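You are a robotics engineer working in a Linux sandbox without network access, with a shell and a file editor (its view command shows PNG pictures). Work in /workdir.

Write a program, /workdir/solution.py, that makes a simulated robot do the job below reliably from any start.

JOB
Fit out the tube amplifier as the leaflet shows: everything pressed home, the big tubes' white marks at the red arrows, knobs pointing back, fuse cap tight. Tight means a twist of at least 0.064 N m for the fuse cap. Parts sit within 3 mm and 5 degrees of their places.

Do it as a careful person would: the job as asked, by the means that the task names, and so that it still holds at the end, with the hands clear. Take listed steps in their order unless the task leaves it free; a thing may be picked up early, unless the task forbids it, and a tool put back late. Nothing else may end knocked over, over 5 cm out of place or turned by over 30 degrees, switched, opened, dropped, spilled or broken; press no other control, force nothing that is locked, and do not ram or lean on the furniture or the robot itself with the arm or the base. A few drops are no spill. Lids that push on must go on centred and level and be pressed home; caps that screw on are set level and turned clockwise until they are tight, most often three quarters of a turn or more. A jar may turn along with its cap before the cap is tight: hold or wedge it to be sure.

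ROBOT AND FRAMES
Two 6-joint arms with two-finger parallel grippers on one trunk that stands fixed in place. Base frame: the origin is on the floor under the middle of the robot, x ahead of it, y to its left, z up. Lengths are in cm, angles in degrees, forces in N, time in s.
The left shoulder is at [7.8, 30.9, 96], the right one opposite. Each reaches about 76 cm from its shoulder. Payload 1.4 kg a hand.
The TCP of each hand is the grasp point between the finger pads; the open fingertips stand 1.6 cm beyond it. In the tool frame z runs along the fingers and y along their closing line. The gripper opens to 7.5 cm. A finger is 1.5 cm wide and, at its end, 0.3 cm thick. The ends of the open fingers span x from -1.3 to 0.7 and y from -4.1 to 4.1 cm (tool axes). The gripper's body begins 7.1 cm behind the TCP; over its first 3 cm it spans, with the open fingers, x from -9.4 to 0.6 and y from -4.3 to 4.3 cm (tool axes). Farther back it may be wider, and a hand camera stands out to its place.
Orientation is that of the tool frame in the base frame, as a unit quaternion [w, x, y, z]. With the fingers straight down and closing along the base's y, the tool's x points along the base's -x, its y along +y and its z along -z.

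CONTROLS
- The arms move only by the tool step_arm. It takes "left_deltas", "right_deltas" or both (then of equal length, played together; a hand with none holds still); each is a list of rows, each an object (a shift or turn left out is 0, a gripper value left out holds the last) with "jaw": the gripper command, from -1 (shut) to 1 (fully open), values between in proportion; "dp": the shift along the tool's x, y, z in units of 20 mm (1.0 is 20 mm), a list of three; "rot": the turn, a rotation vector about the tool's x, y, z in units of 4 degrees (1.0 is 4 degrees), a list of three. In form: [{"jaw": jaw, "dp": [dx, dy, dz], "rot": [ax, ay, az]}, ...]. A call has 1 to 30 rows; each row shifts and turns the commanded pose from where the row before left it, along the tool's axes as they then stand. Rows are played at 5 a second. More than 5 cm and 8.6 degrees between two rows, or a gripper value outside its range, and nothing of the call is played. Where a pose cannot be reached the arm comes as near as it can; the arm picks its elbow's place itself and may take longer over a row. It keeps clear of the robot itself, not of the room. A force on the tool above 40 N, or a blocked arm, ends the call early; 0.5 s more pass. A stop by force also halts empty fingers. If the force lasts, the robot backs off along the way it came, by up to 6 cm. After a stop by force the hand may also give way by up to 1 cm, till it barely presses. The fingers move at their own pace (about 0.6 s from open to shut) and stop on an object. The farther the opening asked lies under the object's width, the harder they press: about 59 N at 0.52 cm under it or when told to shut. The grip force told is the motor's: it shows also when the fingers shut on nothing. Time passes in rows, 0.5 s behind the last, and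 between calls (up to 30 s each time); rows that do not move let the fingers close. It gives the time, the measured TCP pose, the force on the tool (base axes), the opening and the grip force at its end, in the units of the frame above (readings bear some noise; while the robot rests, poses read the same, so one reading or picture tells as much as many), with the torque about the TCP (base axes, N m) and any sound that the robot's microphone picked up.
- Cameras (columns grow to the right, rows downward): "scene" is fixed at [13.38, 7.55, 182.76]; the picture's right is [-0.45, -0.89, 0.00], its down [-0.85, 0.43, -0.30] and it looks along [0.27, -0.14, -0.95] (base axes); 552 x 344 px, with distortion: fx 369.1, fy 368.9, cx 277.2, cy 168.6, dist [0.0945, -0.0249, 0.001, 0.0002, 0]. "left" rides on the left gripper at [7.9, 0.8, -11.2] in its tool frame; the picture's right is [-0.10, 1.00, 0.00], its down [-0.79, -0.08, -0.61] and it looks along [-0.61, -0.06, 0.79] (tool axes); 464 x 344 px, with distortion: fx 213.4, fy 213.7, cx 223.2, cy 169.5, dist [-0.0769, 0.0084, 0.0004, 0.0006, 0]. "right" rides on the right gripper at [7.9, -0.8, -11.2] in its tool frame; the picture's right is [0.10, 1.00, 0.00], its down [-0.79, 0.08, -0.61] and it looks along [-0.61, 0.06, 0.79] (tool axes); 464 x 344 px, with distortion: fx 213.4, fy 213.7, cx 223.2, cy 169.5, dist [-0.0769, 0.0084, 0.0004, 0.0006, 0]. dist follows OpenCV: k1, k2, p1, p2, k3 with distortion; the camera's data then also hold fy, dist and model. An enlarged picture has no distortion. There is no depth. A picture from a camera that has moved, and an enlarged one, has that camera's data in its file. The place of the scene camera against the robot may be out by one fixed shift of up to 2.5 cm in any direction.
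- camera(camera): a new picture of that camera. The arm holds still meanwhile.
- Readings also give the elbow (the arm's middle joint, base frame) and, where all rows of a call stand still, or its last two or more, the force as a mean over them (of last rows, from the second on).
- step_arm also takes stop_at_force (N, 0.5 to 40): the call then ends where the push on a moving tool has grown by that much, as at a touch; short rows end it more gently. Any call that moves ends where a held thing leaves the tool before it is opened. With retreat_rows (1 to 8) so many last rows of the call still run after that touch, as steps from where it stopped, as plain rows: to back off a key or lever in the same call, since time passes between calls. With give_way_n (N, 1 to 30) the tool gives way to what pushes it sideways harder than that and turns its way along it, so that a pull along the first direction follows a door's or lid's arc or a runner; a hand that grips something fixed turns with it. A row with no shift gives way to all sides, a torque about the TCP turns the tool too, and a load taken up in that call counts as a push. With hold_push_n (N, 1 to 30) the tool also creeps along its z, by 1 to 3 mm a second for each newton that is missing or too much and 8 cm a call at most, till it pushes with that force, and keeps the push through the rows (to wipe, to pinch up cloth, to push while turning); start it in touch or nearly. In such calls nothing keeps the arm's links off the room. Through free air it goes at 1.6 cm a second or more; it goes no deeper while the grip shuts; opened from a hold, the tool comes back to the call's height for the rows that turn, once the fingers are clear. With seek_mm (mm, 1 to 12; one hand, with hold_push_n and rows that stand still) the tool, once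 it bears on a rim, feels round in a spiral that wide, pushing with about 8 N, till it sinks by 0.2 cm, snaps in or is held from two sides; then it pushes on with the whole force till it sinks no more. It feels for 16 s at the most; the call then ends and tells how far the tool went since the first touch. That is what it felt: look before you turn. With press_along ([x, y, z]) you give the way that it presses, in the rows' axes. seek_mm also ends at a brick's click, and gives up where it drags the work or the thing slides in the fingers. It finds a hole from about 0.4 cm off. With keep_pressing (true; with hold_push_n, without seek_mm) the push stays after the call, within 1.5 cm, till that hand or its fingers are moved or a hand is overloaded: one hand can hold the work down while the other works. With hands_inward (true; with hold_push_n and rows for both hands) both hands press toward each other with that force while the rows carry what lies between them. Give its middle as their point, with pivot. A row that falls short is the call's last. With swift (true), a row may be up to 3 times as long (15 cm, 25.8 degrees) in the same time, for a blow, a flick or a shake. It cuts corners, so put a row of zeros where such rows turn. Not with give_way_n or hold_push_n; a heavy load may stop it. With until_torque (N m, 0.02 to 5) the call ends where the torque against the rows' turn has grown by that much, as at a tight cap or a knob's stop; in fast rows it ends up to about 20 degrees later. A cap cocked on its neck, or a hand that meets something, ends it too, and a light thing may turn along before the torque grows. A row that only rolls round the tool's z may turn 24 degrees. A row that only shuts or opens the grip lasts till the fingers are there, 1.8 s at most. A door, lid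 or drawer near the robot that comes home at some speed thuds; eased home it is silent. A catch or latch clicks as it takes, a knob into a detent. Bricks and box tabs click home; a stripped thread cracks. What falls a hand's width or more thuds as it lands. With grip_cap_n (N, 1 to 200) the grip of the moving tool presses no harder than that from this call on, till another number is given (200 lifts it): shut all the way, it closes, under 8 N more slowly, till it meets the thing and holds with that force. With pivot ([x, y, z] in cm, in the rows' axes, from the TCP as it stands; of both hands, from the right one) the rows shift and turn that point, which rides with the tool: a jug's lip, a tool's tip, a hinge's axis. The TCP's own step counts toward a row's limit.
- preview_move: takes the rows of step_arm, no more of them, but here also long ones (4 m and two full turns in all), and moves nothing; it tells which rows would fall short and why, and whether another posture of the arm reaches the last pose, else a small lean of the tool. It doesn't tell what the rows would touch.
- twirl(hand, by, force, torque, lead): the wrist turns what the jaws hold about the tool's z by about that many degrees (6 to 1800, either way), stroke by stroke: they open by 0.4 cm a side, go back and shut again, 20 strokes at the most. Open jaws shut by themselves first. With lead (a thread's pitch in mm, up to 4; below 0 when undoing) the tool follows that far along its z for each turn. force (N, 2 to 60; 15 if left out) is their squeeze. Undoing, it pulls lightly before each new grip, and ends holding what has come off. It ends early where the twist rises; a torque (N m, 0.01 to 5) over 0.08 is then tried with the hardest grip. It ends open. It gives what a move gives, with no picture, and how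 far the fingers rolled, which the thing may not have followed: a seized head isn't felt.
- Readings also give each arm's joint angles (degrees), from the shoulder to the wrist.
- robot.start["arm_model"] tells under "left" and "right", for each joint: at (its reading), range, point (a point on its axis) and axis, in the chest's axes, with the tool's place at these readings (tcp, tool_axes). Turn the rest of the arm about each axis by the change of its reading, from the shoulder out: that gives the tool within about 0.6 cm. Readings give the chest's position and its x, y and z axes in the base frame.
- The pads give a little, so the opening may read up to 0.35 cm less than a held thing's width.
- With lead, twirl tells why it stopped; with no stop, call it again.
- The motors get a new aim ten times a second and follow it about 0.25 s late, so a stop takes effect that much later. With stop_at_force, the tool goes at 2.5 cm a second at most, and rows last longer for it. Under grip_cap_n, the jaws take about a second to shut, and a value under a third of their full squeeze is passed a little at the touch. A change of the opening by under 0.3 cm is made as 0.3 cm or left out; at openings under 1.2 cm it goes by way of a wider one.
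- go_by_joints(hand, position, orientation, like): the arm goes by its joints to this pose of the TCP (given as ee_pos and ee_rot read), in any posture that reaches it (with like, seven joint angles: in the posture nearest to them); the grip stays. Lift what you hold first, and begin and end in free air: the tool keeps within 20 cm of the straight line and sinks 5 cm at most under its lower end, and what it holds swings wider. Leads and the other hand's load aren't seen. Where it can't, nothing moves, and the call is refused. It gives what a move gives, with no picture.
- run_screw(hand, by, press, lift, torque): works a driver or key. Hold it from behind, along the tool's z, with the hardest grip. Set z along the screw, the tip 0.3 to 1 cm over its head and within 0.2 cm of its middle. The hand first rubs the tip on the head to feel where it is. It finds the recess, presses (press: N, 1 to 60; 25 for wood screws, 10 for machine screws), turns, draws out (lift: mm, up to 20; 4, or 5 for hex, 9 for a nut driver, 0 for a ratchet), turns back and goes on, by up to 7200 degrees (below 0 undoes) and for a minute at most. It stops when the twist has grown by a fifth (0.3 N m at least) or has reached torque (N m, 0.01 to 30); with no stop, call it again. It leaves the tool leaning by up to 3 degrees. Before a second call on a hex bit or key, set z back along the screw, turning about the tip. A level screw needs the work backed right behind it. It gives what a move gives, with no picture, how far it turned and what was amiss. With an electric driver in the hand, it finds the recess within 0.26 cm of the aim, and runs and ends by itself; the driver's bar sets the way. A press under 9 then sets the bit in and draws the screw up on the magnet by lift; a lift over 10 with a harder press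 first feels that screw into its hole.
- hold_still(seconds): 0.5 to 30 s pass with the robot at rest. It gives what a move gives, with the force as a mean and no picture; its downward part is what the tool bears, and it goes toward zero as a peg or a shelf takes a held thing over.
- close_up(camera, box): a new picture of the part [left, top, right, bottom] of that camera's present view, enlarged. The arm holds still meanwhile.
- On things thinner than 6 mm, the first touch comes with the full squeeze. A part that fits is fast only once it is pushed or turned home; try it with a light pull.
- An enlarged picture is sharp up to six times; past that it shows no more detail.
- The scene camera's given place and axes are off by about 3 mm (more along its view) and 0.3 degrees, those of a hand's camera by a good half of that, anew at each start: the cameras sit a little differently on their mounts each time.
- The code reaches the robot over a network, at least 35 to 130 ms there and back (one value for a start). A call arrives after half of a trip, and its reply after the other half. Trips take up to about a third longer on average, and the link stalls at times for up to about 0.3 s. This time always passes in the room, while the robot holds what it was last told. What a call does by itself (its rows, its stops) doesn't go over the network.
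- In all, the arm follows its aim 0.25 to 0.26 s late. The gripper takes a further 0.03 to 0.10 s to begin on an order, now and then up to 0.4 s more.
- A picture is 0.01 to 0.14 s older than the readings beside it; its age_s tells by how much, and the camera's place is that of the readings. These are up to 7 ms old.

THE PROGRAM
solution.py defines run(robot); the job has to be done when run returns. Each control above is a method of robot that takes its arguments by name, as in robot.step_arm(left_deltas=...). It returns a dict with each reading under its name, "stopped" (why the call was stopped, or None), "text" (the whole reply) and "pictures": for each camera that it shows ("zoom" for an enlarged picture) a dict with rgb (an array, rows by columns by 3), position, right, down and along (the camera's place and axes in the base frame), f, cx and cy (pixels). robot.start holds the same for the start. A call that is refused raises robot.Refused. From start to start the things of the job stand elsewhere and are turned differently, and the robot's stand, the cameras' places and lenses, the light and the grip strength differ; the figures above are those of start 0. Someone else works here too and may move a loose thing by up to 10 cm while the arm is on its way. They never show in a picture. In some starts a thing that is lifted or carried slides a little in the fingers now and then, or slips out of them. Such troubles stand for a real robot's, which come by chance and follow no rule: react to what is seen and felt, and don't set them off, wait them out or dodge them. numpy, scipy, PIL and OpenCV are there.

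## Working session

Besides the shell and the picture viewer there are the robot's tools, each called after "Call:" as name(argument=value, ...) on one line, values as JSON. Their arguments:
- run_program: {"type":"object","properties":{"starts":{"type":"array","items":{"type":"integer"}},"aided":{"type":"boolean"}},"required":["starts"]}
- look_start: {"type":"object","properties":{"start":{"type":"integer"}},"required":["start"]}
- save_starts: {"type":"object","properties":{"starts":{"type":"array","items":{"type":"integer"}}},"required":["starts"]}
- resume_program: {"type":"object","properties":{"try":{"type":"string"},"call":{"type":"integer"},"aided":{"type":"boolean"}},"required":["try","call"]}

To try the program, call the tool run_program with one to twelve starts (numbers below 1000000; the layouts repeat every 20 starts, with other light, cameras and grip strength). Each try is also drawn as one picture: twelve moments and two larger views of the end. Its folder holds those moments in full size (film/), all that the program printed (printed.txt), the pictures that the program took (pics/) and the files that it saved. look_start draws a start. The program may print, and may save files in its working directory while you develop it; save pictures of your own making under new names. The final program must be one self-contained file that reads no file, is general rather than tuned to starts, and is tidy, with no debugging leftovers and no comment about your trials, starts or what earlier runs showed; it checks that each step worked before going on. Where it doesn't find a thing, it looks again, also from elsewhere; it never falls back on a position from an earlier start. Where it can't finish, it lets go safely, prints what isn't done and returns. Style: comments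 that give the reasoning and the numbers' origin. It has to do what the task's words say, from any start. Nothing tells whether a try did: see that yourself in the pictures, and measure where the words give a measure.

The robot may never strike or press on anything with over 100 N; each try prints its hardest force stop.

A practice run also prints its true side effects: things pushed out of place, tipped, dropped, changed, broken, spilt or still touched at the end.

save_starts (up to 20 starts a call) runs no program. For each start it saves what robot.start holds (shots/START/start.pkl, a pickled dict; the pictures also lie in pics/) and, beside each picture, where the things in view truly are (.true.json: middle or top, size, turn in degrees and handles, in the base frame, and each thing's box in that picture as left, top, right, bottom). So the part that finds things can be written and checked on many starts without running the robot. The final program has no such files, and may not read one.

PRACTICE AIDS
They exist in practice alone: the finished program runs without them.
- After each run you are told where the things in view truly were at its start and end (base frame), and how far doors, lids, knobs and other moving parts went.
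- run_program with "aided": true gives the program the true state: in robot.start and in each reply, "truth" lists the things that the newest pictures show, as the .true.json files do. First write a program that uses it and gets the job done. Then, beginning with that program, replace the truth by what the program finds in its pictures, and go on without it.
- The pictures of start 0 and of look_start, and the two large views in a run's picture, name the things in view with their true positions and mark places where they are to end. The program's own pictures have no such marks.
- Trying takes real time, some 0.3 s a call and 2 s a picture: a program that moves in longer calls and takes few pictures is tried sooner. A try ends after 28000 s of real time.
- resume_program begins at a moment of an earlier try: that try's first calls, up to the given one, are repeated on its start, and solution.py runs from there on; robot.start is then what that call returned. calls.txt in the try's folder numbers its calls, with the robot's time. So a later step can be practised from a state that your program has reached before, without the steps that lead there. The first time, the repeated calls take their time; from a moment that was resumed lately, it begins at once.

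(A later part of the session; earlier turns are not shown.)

```bash
cd /workdir; cat x14.py; cat devlog.py; cat t54.py t55.py; cat dv.py
```

```text
# topples parts on purpose, then pictures from the lookouts
def topple(job,kind,rng,spread=40,lean=27):
    place=[xy for k,xy in STEPS if k is kind][0]
    loose=[p for p in job.loose(kind) if p.pose[2,2]>.9]; part=loose[rng.integers(len(loose))]
    c=job.choose([part],place) or job.choose(loose,place); arm,part=c[:2]
    job.take(*c); hold=job.hold; arm.rise(3.2,0.6)
    d=arm.facing()+180+rng.uniform(-spread,spread); axis=np.cross(UP,turn_z(d)[:,0]); foot=hold.foot()
    T=pose(None,foot)@pose(turn(np.radians(lean)*axis))@pose(None,-foot)@arm.tool()
    for f in (1,.8,.6,.4):
        T=pose(None,foot)@pose(turn(np.radians(lean*f)*axis))@pose(None,-foot)@arm.tool()
        if arm.ease(T)>6 and clearance(apply(T,hand_points(arm.opening+2)),job.posts())>.3: break
    arm.glide(T,.6); arm.grip(arm.opening+2); job.hold=None; job.parts.remove(part); arm.rise(6)
    tr('TOPPLED',kind.name,'dir %.0f'%wrap(d),f,[(t['centre'],t['yaw'],t['tilt']) for t in G['robot'].last['truth'] if t['name']==TNAME[kind.name]])
    return part
def body(robot):
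    job=Job(robot); G['job']=job; G['place']=(0,0); job.find_kit(); job.survey()
    rng=np.random.default_rng(int(abs(robot.start['left_ee_pos'][0])*1000))
    for side,kinds in ((0,(RECTIFIER,OUTPUT)),(1,(DRIVER,SHIELD,DRIVER,SHIELD))):
        for kind in kinds:
            try: topple(job,kind,rng)
            except (Trouble,TypeError) as e: tr('no',e); job.recover()
        arm=job.arms[side]
        for lookout in LOOKOUTS+[((-20,27,11),0,0)]:
            job.go(arm,arm.mirrored(*lookout),FULL_OPENING); job.look(arm)
            [arm.picture(b) for b in CORNERS]
            robot.note(tag='tiles',truth=robot.last.get('truth'))
    job.finish()
def run(robot): dev(robot,body)

import pickle,time,traceback
np.set_printoptions(linewidth=200,suppress=True,precision=2)
KIT0=np.array([58,0,80.36])
TR=[]; G={'depth':0}
def tr(*a): TR.append('%6.1f '%G['robot'].clock+'  '*G['depth']+' '.join(str(x) for x in a))
class Log:
    def __init__(s,robot):
        s.r=robot; s.start=robot.start; s.Refused=robot.Refused; s.log=[('start',{},s.strip(robot.start))]; s.n=0; s.last=robot.start; s.clock=0.; G['robot']=s; s.pics=0
    def strip(s,r):
        o={k:v for k,v in r.items()}; o['pictures']={k:dict(v) for k,v in r.get('pictures',{}).items()}
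        for v in o['pictures'].values(): v['png']=cv2.imencode('.png',v.pop('rgb'))[1].tobytes()
        return o
    def __getattr__(s,n):
        def f(**k):
            r=getattr(s.r,n)(**k); s.n+=1; s.last=r; s.clock=r.get('clock',s.clock); s.log.append((n,k,s.strip(r))); s.pics+=n!='step_arm'
            if r.get('stopped') or r.get('heard'): tr('!!',s.n,r.get('stopped'),r.get('heard'),k.get('hold_push_n',''))
            return r
        return f
    def note(s,**k): s.log.append(('note',pickle.loads(pickle.dumps(k)),{}))
    def save(s):
        pickle.dump(s.log,open('log.pkl','wb')); open('trace.txt','w').write('\n'.join(TR)+'\n')
def deg(g): return np.r_[g[:3],np.degrees(g[3:])]
TNAME={'output tube':'output tube','rectifier tube':'rectifier tube','driver tube':'driver tube','shield':'tube shield','fuse':'cartridge fuse','fuse cap':'fuse cap','knob':'pointer knob'}
def truth(kind,T):
    """estimate minus truth: foot xyz, yaw; true tilt"""
    L=G['robot'].last.get('truth'); c=apply(T,[0,0,kind.length/2]); best=None
    for t in L if isinstance(L,list) else []:
        d=c-(np.array(t['centre'])-KIT0)
        if t['name']==TNAME[kind.name] and (best is None or np.linalg.norm(d)<np.linalg.norm(best[0])): best=d,t
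    if best is None: return ''
    d,t=best; y=wrap(np.degrees(np.arctan2(T[1,0],T[0,0]))-t['yaw']-(90 if kind is KNOB else 270))
    return 'err %s %s tilt %s'%(d,'yaw %.1f'%y if kind.mark is not None else 'tyaw %s'%t['yaw'],t['tilt'])
def ps(T): return '%s y%.1f t%.1f'%(T[:3,3],np.degrees(np.arctan2(T[1,0],T[0,0])),np.degrees(np.arccos(min(T[2,2],1))))
def hook(cls,name,after=None,before=None,nest=False):
    f=getattr(cls,name) if cls else globals()[name]
    def g(*a,**k):
        if before: before(*a,**k)
        G['depth']+=nest
        try: r=f(*a,**k)
        except Trouble as e:
            if not hasattr(e,'seen'): e.seen=1; tr('TROUBLE',name,e)
            raise
        finally: G['depth']-=nest
        if after: after(r,*a,**k)
        return r
    setattr(cls,name,g) if cls else globals().__setitem__(name,g)
def _fe(r,*a,**k): G['fit']=r
hook(None,'fit_edges',_fe); hook(None,'locate_edges',_fe)
def _bl(r,*a): G.setdefault('surprise',[]).append(round(float(r[2]),1))
hook(None,'blend',_bl)
def _me(r,*a,**k): G['meas']=r; G['surprise']=[]; G['shares']=G.get('shares',[])[-1:]+[r and round(r.fit.share,2)]; G['nm']=G.get('nm',0)+1
hook(None,'measure',_me)
def fs(): return 'sh %.2f/%d'%(G['fit'].share,G['fit'].hits)
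def _pre(j,arm): G['pre']=arm.tool()
def _look(r,j,arm):
    G['inn']=deg(gap(arm.tool(),G['pre'])); G['robot'].note(tag='look',camera=arm.camera(),tool=arm.tool(),opening=arm.opening,side=arm.side,posts=j.posts(),clock=G['robot'].clock)
    if r is None or np.abs(G['inn'][:3]).max()>.25 or G['fit'].share<.7: tr('look',r is not None,fs(),'inn',G['inn'])
hook(Job,'look',_look,_pre)
def _ins(r,j,arm,part,*a,**k):
    G['robot'].note(tag='inspect',camera=arm.camera(),tool=arm.tool(),opening=arm.opening,side=arm.side,kind=part.kind.name,pose=part.pose,ok=r,posts=j.posts(part),clock=G['robot'].clock)
    tr('inspect',part.kind.name,r,fs(),G['surprise'],'M' if G['meas'] and G['meas'].marked else '-',ps(part.pose),truth(part.kind,part.pose))
hook(Job,'inspect',_ins)
def _wa(r,j):
    h=j.hold; G['robot'].note(tag='watch',camera=h.arm.camera(),tool=h.arm.tool(),opening=h.arm.opening,side=h.arm.side,kind=h.part.kind.name,pose=h.pose(),posts=j.posts(),clock=G['robot'].clock)
    tr('watch',fs(),G['shares'] if G['nm']>1 else '','SLID' if h.slid else '',G['surprise'],'M' if G['meas'] and G['meas'].marked else '-',ps(h.pose()),truth(h.part.kind,h.pose()),'| raw',G['meas'] and deg(gap(G['meas'].pose,h.pose())))
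hook(Job,'watch',_wa,lambda j:G.update(nm=0))
hook(Job,'fit',before=lambda j,kind,place:(G.update(job=j,place=place),tr('=====',kind.name,place,'call',G['robot'].n)))
hook(Job,'choose',lambda r,*a:tr('choose',r and (ps(r[1].pose),r[0].side,r[2:])))
hook(Job,'sweep',lambda r,*a:tr('sweep',r))
for _n in('check','hook_on','enter','screw','recover','set_down','turn_round'): hook(Job,_n)
hook(Job,'recover',before=lambda j:tr('RECOVER'))
hook(Arm,'grip',before=lambda a,o,f=None:G.get('job') and o>3.3 and o<3.4 and tr('M',a.moment,'F',a.force,a.opening,truth(CAP,a.tool()@pose(None,(0,0,2)))))
hook(Job,'survey_from',before=lambda j,arm,l:tr('survey',arm.side,l))
hook(Job,'take',lambda r,j,arm,*a:tr('taken',arm.opening,'inside',j.hold.inside[:3,3]))
def _ft(tag):
    def f(r,arm,*a,**k):
        h=G.get('job') and G['job'].hold
        if h: tr(tag,h.foot()-[*G['place'],0],'F',arm.force)
    return f
hook(Arm,'land',_ft('land')); hook(Arm,'aim',_ft(' aim'))
hook(Job,'press',lambda r,j:tr('pressed','snap' in j.hold.arm.sounds,'slip',j.hold.arm.calibration.x[-3:]*[1,1,57]))
def _ls(arm,way,gain):
    d=arm.commanded_angles()-arm.q-way*FRICTION
    if (np.abs(d)>FRICTION+np.radians(1.2)).any(): tr('RESYNC',np.degrees(d))
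hook(Job,'bar',lambda r,*a:tr('bar %.1f'%r)); hook(Arm,'recall',before=_ls); hook(Arm,'bear_down',_ft('bore'))
def dev(robot,body):
    robot=Log(robot); t=time.process_time()
    try: body(robot)
    except Exception: tr(traceback.format_exc()); print(traceback.format_exc()[-100:])
    finally: tr('END calls',robot.n,'pics',robot.pics,'cpu',round(time.process_time()-t)); robot.save()
exec(open('dv.py').read())
import time,multiprocessing as mp
TN={OUTPUT:'output tube',RECTIFIER:'rectifier tube',DRIVER:'driver tube',SHIELD:'tube shield'}
def work(st):
    run='047_start%d'%st; L=load(run); V=[v for v in looks(run) if 'tiles' in v]; out=[]
    truth=[k['truth'] for n,k,o in L if n=='note' and k.get('tag')=='tiles']
    for i,v in enumerate(V):
        allt={}
        for T in truth[:5] if i<5 else truth[5:]:
            for t in T or []:
                if t['name'] in TN.values() and t['tilt']>40 and t['centre'][2]>70: allt[t['name'],tuple(np.round(t['centre']))]=t
        view=View(v['camera'],v['posts'],covered_for(run,v))
        for kind in (OUTPUT,RECTIFIER) if i<5 else (DRIVER,SHIELD):
            t0=time.process_time(); R=[]
            for rank,(m,yaw) in enumerate(fallen_candidates(v['shots'][0],view,kind)):
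                H=m+np.outer([-.5,0,.5],turn_z(yaw)[:,0])*kind.length
                shot=([s for s in v['shots'][1:]+v['tiles'] if s.holds(s.pixels(apply(view.inward,H)),15).all()]+v['shots'])[0]
                R.append((rank,m,yaw,*fallen_pose(kind,m,yaw,shot,view),shot.f[0]>300))
            out.append((st,i,kind.name,time.process_time()-t0,R,[t for t in allt.values() if t['name']==TN[kind]]))
    return out
if __name__=='__main__':
    with mp.Pool(2) as P: O=sum(P.map(work,(64,65,66,67)),[])
    pickle.dump(O,open('/tmp/fallen.pkl','wb'))
exec(open('dv.py').read())
KN={k.name:k for k in KINDS.values()}
O=pickle.load(open('/tmp/fallen.pkl','rb')); print('secs',np.mean([o[3] for o in O]),np.max([o[3] for o in O]))
seen={}
for st,i,name,t1,R,TT in O:
    kind=KN[name]
    for t in TT: seen.setdefault((st,name,tuple(t['centre']),t['tilt']),[])
    for rank,m,yaw,sh,U,z in R:
        c=apply(U,[0,0,kind.length/2])+KIT0-[0,0,.1]; tilt=np.degrees(np.arccos(U[2,2]))
        t=min(TT,key=lambda t:np.linalg.norm(c-t['centre'])) if TT else None
        if t and np.linalg.norm((m+KIT0-t['centre'])[:2])<2.5:
            seen[st,name,tuple(t['centre']),t['tilt']].append('%d%s#%d %.2f d%.1f>%.1f t%d y%d'%(i,'z' if z else '',rank,sh,np.linalg.norm((m+KIT0-t['centre'])[:2]),np.linalg.norm(c-t['centre']),tilt,np.degrees(np.arctan2(U[1,2],U[0,2]))))
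        else: seen.setdefault((st,name,'false',0),[]).append('%.2f%s'%(sh,'z' if z else ''))
for k,v in seen.items(): print(k[0],k[1][:6],k[2],k[3],' | '.join(v if k[2]!='false' else sorted(v)[::-1][:3]+[str(len(v))]))
import numpy as np,pickle,glob,sys
exec(''.join(open(f).read() for f in sorted(glob.glob('/workdir/src/[a-z]_*.py'))))
from ld import *; from plot import *
np.set_printoptions(linewidth=200,suppress=True,precision=2)
KIT0=np.array([58,0,80.46])
exec(open('/workdir/exlib.py').read().split('def others')[0].split('def steer(a,T,point=(0,0,0),**k):')[-1].split('\n',2)[2])
def looks(run):
    """notes with the shots taken before them"""
    out=[];cur=[]
    for n,k,o in load(run)[1:]:
        if n in('camera','close_up'):
            p=list(o['pictures'].values())[0]; cur.append(Shot(dict(p,rgb=rgb(p))))
        if n=='note':
            if k.get('tag')=='key': out[-1]['key']=k['key']
            elif k.get('tag')=='tiles': out[-1]['tiles']=cur
            else: out.append(dict(k,shots=cur))
            cur=[]
    return out
def unwrap(shot,cam,foot,length,R,px=110,axis=UP):
    side=unit(np.cross(foot-cam[:3,3],axis)); r=np.arange(-R,R,1/px); z=np.arange(length+.3,-.4,-1/px)
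    P=foot+r[None,:,None]*side+z[:,None,None]*axis
    im=np.uint8(np.clip(255*(shot.sample(shot.pixels(apply(inverse(cam),P)))/255)**.7,0,255))
    for t in np.arange(0,length+.3,.5):
        y=int((length+.3-t)*px); cv2.line(im,(0,y),(14 if t%1 else 26,y),(0,255,0)); 
        if t%1==0: cv2.putText(im,'%d'%t,(28,y+4),0,.45,(0,255,0))
    for t in np.arange(-2,2.1,.5): x=int((t+R)*px); cv2.line(im,(x,len(im)-(10 if t%1 else 20)),(x,len(im)),(0,255,0))
    return im
def standing():
    """(key, shot, camera, foot) for every close-up of a standing part in runs 017"""
    out=[]
    for st in (2,3,4,7,8):
        for v in looks('017_start%d'%st):
            keys=[v['key']] if v['tag']=='near' else ['o1','o2','r','f','c'] if v['side']=='left' else ['d0','d1','d2','s0','s1','s2','k0','k1','k2','k3']
            for k,s in zip(keys,v['shots'][2:]):
                if not(st==7 and k=='k3'): out.append(dict(key=k,shot=s,cam=v['camera'],foot=np.array([*PARTS[k][1],PARTS[k][2]]),st=st,tag=v['tag'],v=v))
    return out
KINDS=dict(o=OUTPUT,r=RECTIFIER,d=DRIVER,s=SHIELD,f=FUSE,c=CAP,k=KNOB)
class _R: pass
_A={}
def arm_for(run,side):
    if (run,side) not in _A:
        r=_R(); r.start=load(run)[0][2]
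        for p in r.start['pictures'].values(): p['rgb']=rgb(p)
        _A[run,side]=Arm(r,side)
    return _A[run,side]
def covered_for(run,v):
    a=arm_for(run,v['side'])
    def f(seen): a.opening=v['opening']; return a.covered(seen)
    return f
def draw(shot,edges,flip=True):
    im=np.uint8(np.clip(255*(shot.rgb/255)**.75,0,255)).copy(); at,normal,width=project_edges(shot,edges); ok=shot.holds(at)
    if ok.any():
        off,st=edge_candidates(edge_response(shot,at[ok],normal[ok],edges.look[ok],width[ok],4))
        for p,o in zip(at[ok],np.abs(off).min(1)): cv2.circle(im,(int(p[0]*8),int(p[1]*8)),10,(0,255,0) if o<1 else (255,255,0) if o<3 else (255,0,255),-1,cv2.LINE_AA,3)
    return im[::-1,::-1] if flip else im
YAW=dict(o1=-140,o2=-70,r=-55,k0=-65,k1=-130,k2=-25,k3=-105)
def posts_but(key): return [(*p[1],p[4],p[2],p[2]+p[3]) for k,p in PARTS.items() if k!=key]
def bundle(kind,D,rounds=3):
    """D: dicts with shot, cam, T (prior pose), cov, posts, cv. Refines kind's radii and heights in place."""
    for it in range(rounds):
        feats=[('rim',i) for i in range(len(kind.rims))]+[('wall',i) for i in range(len(kind.walls))]+([('mark',0)] if kind.mark is not None else [])
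        n=2*len(feats); A=np.eye(n)/.15**2; b=np.zeros(n); E=[]; sh=[]; cnt=np.zeros((len(feats),2))
        for d in D:
            s,cam=d['shot'],d['cam']; Pi=np.linalg.inv(d['cov']); model=part_model(kind,d['T'],cam,d['posts'],d['cv'],True)
            fit=locate_edges([s],model,np.zeros(6),d['cov']*4,40) if 'x' not in d else None
            fit=fit_edges([s],model,fit.x if fit else d['x'],np.zeros(6),Pi,(5,3)); d['x']=fit.x; d['fit']=fit
            if fit.hits<20 or fit.share<.5: continue
            T=moved(d['T'],fit.x); E.append(fit.x); sh.append(fit.share); rows=[]
            for fi,(ft,i) in enumerate(feats):
                k1=Kind('',kind.length,1,[kind.rims[i]] if ft=='rim' else [],[kind.walls[i]] if ft=='wall' else [(.1,0,.1,0)],kind.mark if ft=='mark' else None)
                m=part_model(k1,d['T'],cam,d['posts'],d['cv'],True); e,ch=m(fit.x,None)
                if not len(e): continue
                at,normal,w=project_edges(s,e); ok=s.holds(at)&(e.weight>0)
                if not ok.any(): continue
                off,st=edge_candidates(edge_response(s,at,normal,e.look,w,5)); j=np.abs(off).argmin(1); off=off[np.arange(len(j)),j]; st=st[np.arange(len(j)),j]
                J=np.zeros((len(e),6+n)); f=lambda P:((s.pixels(P)-at)*normal).sum(1)/1e-4
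                for q in range(6): J[:,q]=f(m(fit.x+1e-4*np.eye(6)[q],ch)[0].points)
                C=inverse(cam)@T; rad=unit(ch.points*[1,1,0]); dirs=[rad,UP+0*rad] if ft!='mark' else [np.sign(ch.points*[0,1,0]),(UP if kind is KNOB else np.eye(3)[0])+0*rad]
                for q in range(1+(ft!='wall')): J[:,6+2*fi+q]=f(apply(C,ch.points+1e-4*dirs[q]))
                wt=ok*e.weight*np.minimum(st/.12,1)*np.clip(1-(off/(3.5 if it<2 else 2))**2,0,1)**2/.8**2; rows.append((J,np.where(wt>0,off,0),wt)); cnt[fi]+=[(ok&(abs(off)<1)).sum(),ok.sum()]
            J,r,w=(np.concatenate(v) for v in zip(*rows)); H=J.T@(w[:,None]*J); g=J.T@(w*r); H[:6,:6]+=Pi; g[:6]-=Pi@fit.x
            K=H[6:,:6]@np.linalg.inv(H[:6,:6]); A+=H[6:,6:]-K@H[:6,6:]; b+=g[6:]-K@g[:6]
        dx=np.linalg.solve(A,b)
        for fi,(ft,i) in enumerate(feats):
            if ft=='rim': r=kind.rims[i]; kind.rims[i]=(r[0]+dx[2*fi],r[1]+dx[2*fi+1],*r[2:])
            if ft=='wall': r=kind.walls[i]; kind.walls[i]=(r[0]+dx[2*fi],*r[1:])
            if ft=='mark': kind.mark=kind.mark+np.sign(kind.mark*[0,1,0])*dx[2*fi]+(UP if kind is KNOB else np.eye(3)[0])*dx[2*fi+1]
    E=np.array(E); E[:,3:]=np.degrees(E[:,3:]); print(kind.name,len(E),'share %.2f'%np.mean(sh),'mean',E.mean(0),'sd',E.std(0),'hit',cnt[:,0]/np.maximum(cnt[:,1],1))
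    print('   rims',[tuple(np.round(r,3).tolist()) for r in kind.rims],'\n   walls',[tuple(np.round(r,3).tolist()) for r in kind.walls],'' if kind.mark is None else kind.mark[2].round(3).tolist())
```

```bash
cd /workdir; cat src/a_geom.py src/b_edges.py; sed -n 1,110p src/c_kit.py
```

```text
"""Fits out the tube amplifier in the leaflet's order: big tubes, drivers, shields, fuse, fuse cap, knobs.

The sockets forgive about 1 mm, while the arms' readings are off by several millimetres and degrees. So the kit
itself serves as the yardstick: before every grasp and every insertion the hand's camera fits the kit's edges,
and a filter learns from that how the arm truly stands. Each part is found in the pictures, measured again in the
fingers, felt into its place, pressed until it snaps and looked at once more. A step that fails is tried anew
from what the pictures then show.
"""
from contextlib import suppress
from dataclasses import dataclass
from functools import lru_cache

import cv2
import numpy as np
from scipy.spatial.transform import Rotation

UP = np.array([0.0, 0.0, 1.0])


# ------------------------------------------------------------------ poses
# A pose is a 4x4 matrix; lengths are in cm, angles in radians unless a name or comment says degrees.

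def turn(vector):
    return cv2.Rodrigues(np.asarray(vector, float))[0]


def turn_z(degrees):
    return turn([0.0, 0.0, np.radians(degrees)])


def turn_vector(matrix):
    return Rotation.from_matrix(matrix).as_rotvec()


def pose(rotation=None, position=(0.0, 0.0, 0.0)):
    T = np.eye(4)
    if rotation is not None:
        T[:3, :3] = rotation
    T[:3, 3] = position
    return T


def inverse(T):
    return pose(T[:3, :3].T, -T[:3, :3].T @ T[:3, 3])


def apply(T, points):
    return np.asarray(points, float) @ T[:3, :3].T + T[:3, 3]


def moved(T, step):
    """T shifted by step[:3] and turned about its own origin by step[3:], both in the outer frame's axes."""
    return pose(turn(step[3:]) @ T[:3, :3], T[:3, 3] + step[:3])


def lifted(T, height):
    return pose(T[:3, :3], T[:3, 3] + height * UP)


def gap(T, U):
    """The step that takes U to T."""
    return np.r_[T[:3, 3] - U[:3, 3], turn_vector(T[:3, :3] @ U[:3, :3].T)]


def spreads(across, up, lean, twist):
    """A pose's covariance from its spreads: cm sideways and upward, degrees of lean and of turn."""
    return np.diag(np.r_[across, across, up, np.radians([lean, lean, twist])] ** 2)


def unit(v):
    return v / np.maximum(np.linalg.norm(v, axis=-1, keepdims=True), 1e-12)


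def yaw_of(T):
    """Where a pose's x points, in degrees round the vertical."""
    return np.degrees(np.arctan2(T[1, 0], T[0, 0]))


def wrap(degrees):
    return (degrees + 180.0) % 360.0 - 180.0


# ------------------------------------------------------------------ pictures and edge fitting

class Shot:
    """One picture with its lens. Where the camera stood is kept apart, since that is what gets fitted."""

    def __init__(self, picture):
        self.rgb = np.ascontiguousarray(picture["rgb"]).astype(np.float32)
        self.f = np.array([picture["f"], picture.get("fy", picture["f"])], float)
        self.centre = np.array([picture["cx"], picture["cy"]], float)
        self.dist = np.asarray(picture.get("dist", np.zeros(5)), float)
        axes = np.array([picture["right"], picture["down"], picture["along"]], float).T
        self.told = pose(Rotation.from_matrix(axes).as_matrix(), picture["position"])
        self.size = np.array(self.rgb.shape[1::-1])

    def pixels(self, seen):
        """Pixels of points given in the camera's frame."""
        xy = seen[..., :2] / np.maximum(seen[..., 2:], 0.5)
        if self.dist.any():
            k1, k2, p1, p2, k3 = self.dist
            x, y = xy[..., 0], xy[..., 1]
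            r2 = np.minimum(x * x + y * y, 2.5)      # the lens polynomial folds back outside the picture
            k = 1 + r2 * (k1 + r2 * (k2 + r2 * k3))
            xy = np.stack([x * k + 2 * p1 * x * y + p2 * (r2 + 2 * x * x),
                           y * k + 2 * p2 * x * y + p1 * (r2 + 2 * y * y)], -1)
        return xy * self.f + self.centre

    def holds(self, pixels, margin=3):
        return ((pixels >= margin) & (pixels <= self.size - 1 - margin)).all(-1)

    def sample(self, pixels):
        grid = pixels.reshape(len(pixels), -1, 2).astype(np.float32)
        values = cv2.remap(self.rgb, grid, None, cv2.INTER_LINEAR, borderMode=cv2.BORDER_REPLICATE)
        return values.reshape(pixels.shape[:-1] + (3,))


# What an edge looks like from its left to its right, going along it: any step in colour, a dark
# line, a step to the darker or the lighter, or a step away from the mat's blue.
STEP, DARK_LINE, DARKER, LIGHTER, LESS_BLUE = range(5)


class Edges:
    """Sample points on edges: place, direction, look, width (for lines), weight and the side they face."""

    def __init__(self, points=(), along=(), look=STEP, width=0.0, weight=1.0, facing=(0, 0, 0)):
        self.points = np.reshape(points, (-1, 3)).astype(float)
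        count = len(self.points)
        self.along = np.broadcast_to(np.reshape(along, (-1, 3)), (count, 3))
        self.facing = np.broadcast_to(np.reshape(facing, (-1, 3)), (count, 3))
        self.look, self.width, self.weight = (np.broadcast_to(v, count) for v in (look, width, weight))

    def fields(self):
        return self.points, self.along, self.look, self.width, self.weight, self.facing

    def __getitem__(self, keep):
        return Edges(*(field[keep] for field in self.fields()))

    def __len__(self):
        return len(self.points)

    def placed(self, T):
        R = T[:3, :3]
        return Edges(apply(T, self.points), self.along @ R.T, self.look, self.width, self.weight, self.facing @ R.T)


def joined(pieces):
    return Edges(*(np.concatenate(field) for field in zip(*(piece.fields() for piece in pieces))))


def line(a, b, pitch=0.5, **style):
    a, b = np.asarray(a, float), np.asarray(b, float)
    count = max(1, round(np.linalg.norm(b - a) / pitch))
    return Edges(a + np.outer((np.arange(count) + 0.5) / count, b - a), unit(b - a), **style)


def circle(centre, radius, count=16, side=0, **style):
    """A level circle, anticlockwise from above. side=1: seen only on the near side, as at a cylinder's foot."""
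    angle = (np.arange(count) + 0.5) * 2 * np.pi / count
    out = np.stack([np.cos(angle), np.sin(angle), 0 * angle], 1)
    return Edges(np.asarray(centre, float) + radius * out, np.cross(UP, out), facing=side * out, **style)


def edge_response(shot, at, normal, look, width, reach):
    """How well each place within reach (pixels) across an edge fits that edge's look."""
    pad = 6
    across = np.arange(-reach - pad, reach + pad + 1, dtype=np.float32)
    tangent = normal[:, ::-1] * [1, -1]
    grid = (at[:, None, None] + across[:, None, None] * normal[:, None, None]
            + np.array([-1.5, 0, 1.5])[:, None] * tangent[:, None, None])
    colour = shot.sample(grid).mean(2)
    level = colour.mean(2)
    scale = 25 + cv2.blur(level, (5, 1))       # contrast is taken against the local brightness, for sun and shade

    def filtered(values, kernel):
        return cv2.filter2D(values, -1, np.float32([kernel]))

    slope = filtered(colour, [-0.25, -0.75, 0, 0.75, 0.25]) / scale[..., None]
    response = np.select([look[:, None] == kind for kind in (DARKER, LIGHTER, LESS_BLUE)],
                         [-slope.mean(2), slope.mean(2), slope[..., 0] - slope[..., 2]],
                         np.linalg.norm(slope, axis=2) / 1.7)
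    lines = look == DARK_LINE
    sigmas = np.clip(np.round(width * 0.45), 1, 3)
    for sigma in np.unique(sigmas[lines]):
        rows = lines & (sigmas == sigma)
        x = np.arange(-pad, pad + 1) / sigma
        kernel = (x * x - 1) * np.exp(-x * x / 2)
        kernel -= kernel.mean()
        response[rows] = filtered(level[rows], 3 * kernel / np.abs(kernel).sum()) / scale[rows]
    return response[:, pad:-pad]


def edge_candidates(response, count=3, floor=0.035):
    """Offsets (sub-pixel) and strengths of the strongest peaks in each row."""
    before, here, after = response[:, :-2], response[:, 1:-1], response[:, 2:]
    peak = np.where((here >= before) & (here > after) & (here > floor), here, 0)
    best = np.argsort(-peak, axis=1)[:, :count]
    a, b, c, strength = (np.take_along_axis(v, best, 1) for v in (before, here, after, peak))
    offset = best + 1 - response.shape[1] // 2 + 0.5 * (a - c) / np.minimum(a - 2 * b + c, -1e-6)
    strength = np.where(strength > 0.3 * strength[:, :1], strength, 0)
    return np.where(strength > 0, offset, 1e4), strength


def project_edges(shot, edges):
    """For edges in the camera's frame: pixels, the normals to their right, and line widths in pixels."""
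    at = shot.pixels(edges.points)
    tangent = unit(shot.pixels(edges.points + 0.01 * edges.along) - at)
    return at, tangent[:, ::-1] * [-1, 1], edges.width * shot.f[0] / np.maximum(edges.points[:, 2], 1)


@dataclass
class Fit:
    x: np.ndarray               # the parameters
    information: np.ndarray     # the inverse of their covariance
    share: float                # the share of the samples that lie on an edge
    hits: int                   # and their number

    def beats(self, other):
        """Whether this fit is clearly the better. The share alone would favour poses that hide much of the model."""
        return self.share > other.share + 0.04 and self.hits > other.hits


def fit_edges(shots, model, x, prior_x, prior_information, reaches=(8, 4, 3)):
    """Fits parameters x so that model(x), edges in the camera's frame, lies on the pictures' edges.

    model(x, chosen) returns the edges and a token for the samples that are in view; with that token passed
    back it returns the same samples, which keeps the differences for the Jacobian consistent.
    Each sample keeps a few candidate edges and follows the nearest, under a Tukey weight.
    """
    x = np.array(x, float)
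    information, share, hits = prior_information, 0.0, 0
    for reach in reaches:
        edges, chosen = model(x, None)
        nudged = [model(x + 1e-4 * e, chosen)[0].points for e in np.eye(len(x))]
        rows = []
        for shot in shots:
            at, normal, width = project_edges(shot, edges)
            keep = shot.holds(at) & (edges.points[:, 2] > 3)
            if keep.any():
                at, normal = at[keep], normal[keep]
                slope = np.stack([((shot.pixels(p[keep]) - at) * normal).sum(1) / 1e-4 for p in nudged], 1)
                found = edge_candidates(edge_response(shot, at, normal, edges.look[keep], width[keep], reach + 1))
                rows.append((slope, *found, edges.weight[keep]))
        if not rows:
            return Fit(x, prior_information, 0.0, 0)
        slope, offset, strength, weight = (np.concatenate(v) for v in zip(*rows))
        step = np.zeros(len(x))
        for limit in np.geomspace(reach + 1, max(1.2, reach / 3), 8):
            miss = offset - (slope @ step)[:, None]
            nearest = np.argmin(np.abs(miss), 1)[:, None]
            miss, power = (np.take_along_axis(v, nearest, 1)[:, 0] for v in (miss, strength))
            # One sample is good to about 0.6 px, allowing for errors that neighbours share.
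            w = weight * np.minimum(power / 0.12, 1) * np.clip(1 - (miss / limit) ** 2, 0, 1) ** 2 / 0.6 ** 2
            information = prior_information + slope.T @ (w[:, None] * slope)
            step += np.linalg.solve(information, slope.T @ (w * miss) + prior_information @ (prior_x - x - step))
        x += step
        agree = np.abs(miss) < 1.0
        share, hits = float(np.average(agree, weights=weight)), int(agree.sum())
    return Fit(x, information, share, hits)


def search_edges(shot, model, x, covariance, reach, tries=3):
    """Rough parameters for fit_edges where the guess x may be off by up to reach pixels.

    Every sample's response across its edge is tabled once; clouds of parameters drawn from the covariance
    are scored against that table and narrowed round their best members. Gives one guess for each try.
    """
    edges, chosen = model(x, None)
    at, normal, width = project_edges(shot, edges)
    keep = shot.holds(at) & (edges.points[:, 2] > 3)
    if keep.sum() < 8:
        return [x]
    at, normal = at[keep], normal[keep]
    slope = np.stack([((shot.pixels(model(x + 1e-4 * e, chosen)[0].points[keep]) - at) * normal).sum(1) / 1e-4
                      for e in np.eye(len(x))], 1).astype(np.float32)
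    response = np.clip(edge_response(shot, at, normal, edges.look[keep], width[keep], reach), 0, 0.2)
    response = (response * edges.weight[keep, None]).astype(np.float32)
    tables = []
    for blur in (7, 5, 5, 3, 3, 1):
        table = cv2.blur(cv2.dilate(response, np.ones((1, blur))), (blur + 2, 1))
        table -= 0.7 * cv2.blur(table, (31, 1))       # busy surroundings must not count as a match
        table[:, [0, -1]] = 0
        tables.append(table)
    random = np.random.default_rng(0)
    precision, guesses = np.linalg.inv(covariance), []
    for _ in range(tries):
        cloud = random.multivariate_normal(np.zeros(len(x)), covariance, 6000)
        for table in tables:
            column = np.clip(cloud.astype(np.float32) @ slope.T + reach + 0.5, 0, 2 * reach).astype(int)
            score = table[np.arange(len(at)), column].mean(1) - 2e-4 * ((cloud @ precision) * cloud).sum(1)
            best = cloud[np.argsort(-score)[:40]]
            scatter = random.multivariate_normal(np.zeros(len(x)), 0.3 * np.cov(best.T) + 1e-3 * covariance, 2000)
            cloud = np.vstack([best, best[random.integers(0, 20, 2000)] + scatter])
        guesses.append(x + best[0])
    return guesses


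def locate_edges(shots, model, x, covariance, reach):
    """Searches in the first picture, fits every guess to all pictures and keeps the one that agrees best."""
    precision = np.linalg.inv(covariance)
    fits = []
    for guess in search_edges(shots[0], model, x, covariance, reach):
        rough = fit_edges(shots[:1], model, guess, x, precision, (6, 4))
        fits.append(fit_edges(shots, model, rough.x, x, precision, (5, 3)))
    return max(fits, key=lambda fit: fit.hits)


# ------------------------------------------------------------------ the kit
# The kit's own shape, measured by fitting it to many hand-camera views. Its frame has the origin in the middle
# of the chassis top, x toward the back (the transformers), y to the left, z up. Where the kit stands, and
# where its parts are, is found anew in the pictures.

MAT_Z = -5.06
MAT = (-16.1, 10.1, -34.1, 34.1)                       # x from, to, y from, to
CHASSIS = (-10.0, 10.0, -17.0, 17.0, MAT_Z, -0.06)     # the same, then z from, to; the print lies 0.06 above the top
TRANSFORMERS = [(4.4, 9.8, 6.7, 15.3, 0.0, 6.6), (4.4, 9.4, -3.5, 3.5, 0.0, 5.4)]
STANDS = {"output": (-15.0, -10.0, 20.0, 32.5, MAT_Z, -3.4), "rectifier": (-7.5, -2.5, 27.5, 32.5, MAT_Z, -3.4),
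          "fuse": (-6.0, -3.0, 20.0, 23.0, MAT_Z, -3.76), "driver": (-0.3, 3.3, -33.8, -19.5, MAT_Z, -3.81)}
LEAFLET = (12.0, 30.0, -18.0, 18.0, MAT_Z, 8.0)        # its foot; higher up it leans away
RECTIFIER_SOCKET, OUTPUT_SOCKETS = (0.0, 13.0), [(0.0, 0.0), (0.0, 6.5)]
DRIVER_SOCKETS = [(6.0, -12.5), (0.0, -6.5), (0.0, -12.5)]
FUSE_HOLDER = (-6.6, 13.0)
SHAFTS = [(-6.6, 4.5), (-6.6, -1.0), (-6.6, -6.5), (-6.6, -12.0)]
OCTAL_TOP, NOVAL_TOP, HOLDER_TOP, SHAFT_TOP = 1.5, 0.84, 2.13, 1.42
BOXES = [CHASSIS, *TRANSFORMERS, *STANDS.values()]
# Upright cylinders as x, y, radius, z from, to.
FIXED_POSTS = ([(*xy, 1.7, 0.0, OCTAL_TOP) for xy in [RECTIFIER_SOCKET] + OUTPUT_SOCKETS]
               + [(*xy, 1.1, 0.0, NOVAL_TOP) for xy in DRIVER_SOCKETS]
               + [(*FUSE_HOLDER, 0.85, 0.0, 1.3), (*FUSE_HOLDER, 0.55, 0.0, HOLDER_TOP)]
               + [(*xy, 0.35, 0.0, SHAFT_TOP) for xy in SHAFTS])


def within(points, box, margin):
    xy = points[..., :2]
    return ((xy > np.array(box[0:4:2]) - margin) & (xy < np.array(box[1:4:2]) + margin)).all(-1)


def outline(x0, x1, y0, y1, z, pitch, **style):
    """The sides of a level rectangle, anticlockwise from above: right, back, left, front."""
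    corners = [(x0, y0, z), (x1, y0, z), (x1, y1, z), (x0, y1, z)]
    return [line(corners[i], corners[(i + 1) % 4], pitch, **style) for i in range(4)]


def kit_edges():
    """Every edge of the bare kit that shows well in any light."""
    pieces = [line((-4.1, -16, 0), (-4.1, 16, 0), look=DARK_LINE, width=0.1)]     # the printed red line
    angle = np.radians(np.linspace(-135, 135, 11))                                # the scale round each shaft
    spokes = np.stack([np.cos(angle), np.sin(angle), 0 * angle], 1)
    pieces += [Edges(np.array([*xy, 0]) + 1.55 * spokes, spokes, DARK_LINE, 0.07, 1.5) for xy in SHAFTS]
    for x, y in [RECTIFIER_SOCKET] + OUTPUT_SOCKETS:
        arrow = [(x - 1.73, y, 0), (x - 2.63, y + 0.41, 0), (x - 2.63, y - 0.41, 0)]
        pieces += [line(arrow[i], arrow[(i + 1) % 3], 0.42, look=LIGHTER) for i in range(3)]
        pieces += [circle((x, y, OCTAL_TOP - 0.03), 0.992, 12), circle((x, y, OCTAL_TOP + 0.02), 1.718, 16, weight=0.5)]
    pieces += [circle((*xy, NOVAL_TOP), 0.625, 10, look=LIGHTER) for xy in DRIVER_SOCKETS]
    pieces += [circle((*FUSE_HOLDER, HOLDER_TOP), 0.28, 8, look=LIGHTER, weight=0.5),
               circle((*FUSE_HOLDER, 0.04), 0.86, 12, side=1, look=LIGHTER)]
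    right, back, left, front = outline(*CHASSIS[:4], -0.095, 0.6, look=DARKER)
    back.look, back.weight = np.full(len(back), STEP), back.weight * 0.3          # against table or leaflet
    pieces += [right, back, left, front]
    pieces += outline(*MAT, MAT_Z, 0.8, look=LESS_BLUE)
    for stand in STANDS.values():
        pieces += outline(*stand[:4], stand[5], 0.65)
    return joined(pieces)


KIT_EDGES = kit_edges()


def hidden(eye, points, posts):
    """Which points are out of sight from the eye, behind the kit's boxes or behind upright posts."""
    ray = points - eye
    ray = np.where(np.abs(ray) < 1e-9, 1e-9, ray)
    end = 1 - 0.25 / np.linalg.norm(ray, axis=1)       # a point is not hidden by the surface that it lies on
    covered = np.zeros(len(points), bool)
    for box in BOXES:
        a, b = (np.array(box[0::2]) + 0.05 - eye) / ray, (np.array(box[1::2]) - 0.05 - eye) / ray
        enter, leave = np.minimum(a, b).max(1), np.maximum(a, b).min(1)
        covered |= (enter < leave) & (enter < end) & (leave > 0)
    flat = (ray[:, :2] ** 2).sum(1)
    for x, y, radius, z0, z1 in FIXED_POSTS + posts:
        to = np.array([x, y]) - eye[:2]
        middle = ray[:, :2] @ to / flat
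        half2 = middle ** 2 - (to @ to - radius ** 2) / flat
        half = np.sqrt(np.maximum(half2, 0))
        a, b = (z0 - eye[2]) / ray[:, 2], (z1 - 0.03 - eye[2]) / ray[:, 2]
        enter, leave = np.maximum(middle - half, np.minimum(a, b)), np.minimum(middle + half, np.maximum(a, b))
        covered |= (half2 > 0) & (enter < leave) & (enter < end) & (leave > 0)
    return covered


def kit_model(camera, posts, covered=None, slip=(0.0, 0.0, 0.0), landmarks=()):
    """The model for fit_edges. Six parameters move the camera (kit's frame), three the mat under the chassis.

    landmarks are further edges that are known to be in sight.
    """
    def model(x, chosen):
        T = moved(camera, x[:6])
        if chosen is None:
            eye, points = T[:3, 3], KIT_EDGES.points
            seen = apply(inverse(T), points)
            keep = (seen[:, 2] > 3) & (((eye - points) * KIT_EDGES.facing).sum(1) >= 0)
            keep &= ~hidden(eye, points, posts)
            chosen = joined([KIT_EDGES[keep if covered is None else keep & ~covered(seen)], *landmarks])
        dx, dy, angle = x[6:] + slip
        edges, on_mat = chosen.placed(inverse(T)), chosen.points[:, 2] < -1
        edges.points[on_mat] = apply(inverse(T) @ pose(turn(angle * UP), (dx, dy, 0)), chosen.points[on_mat])
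        return edges, chosen
    return model


def kit_colours(shot):
    """For each pixel, from 0 to 1: how much it looks like the blue mat, and like the pale top of the chassis."""
    red, green, blue = np.moveaxis(cv2.blur(shot.rgb, (2, 2)) + 8, -1, 0)
    mat = np.clip((blue / red - 1.1) * 3, 0, 1)
    pale = np.clip(np.minimum(blue, green) / 60 - 0.8, 0, 1) * (blue > 0.55 * red) * (1 - mat)
```

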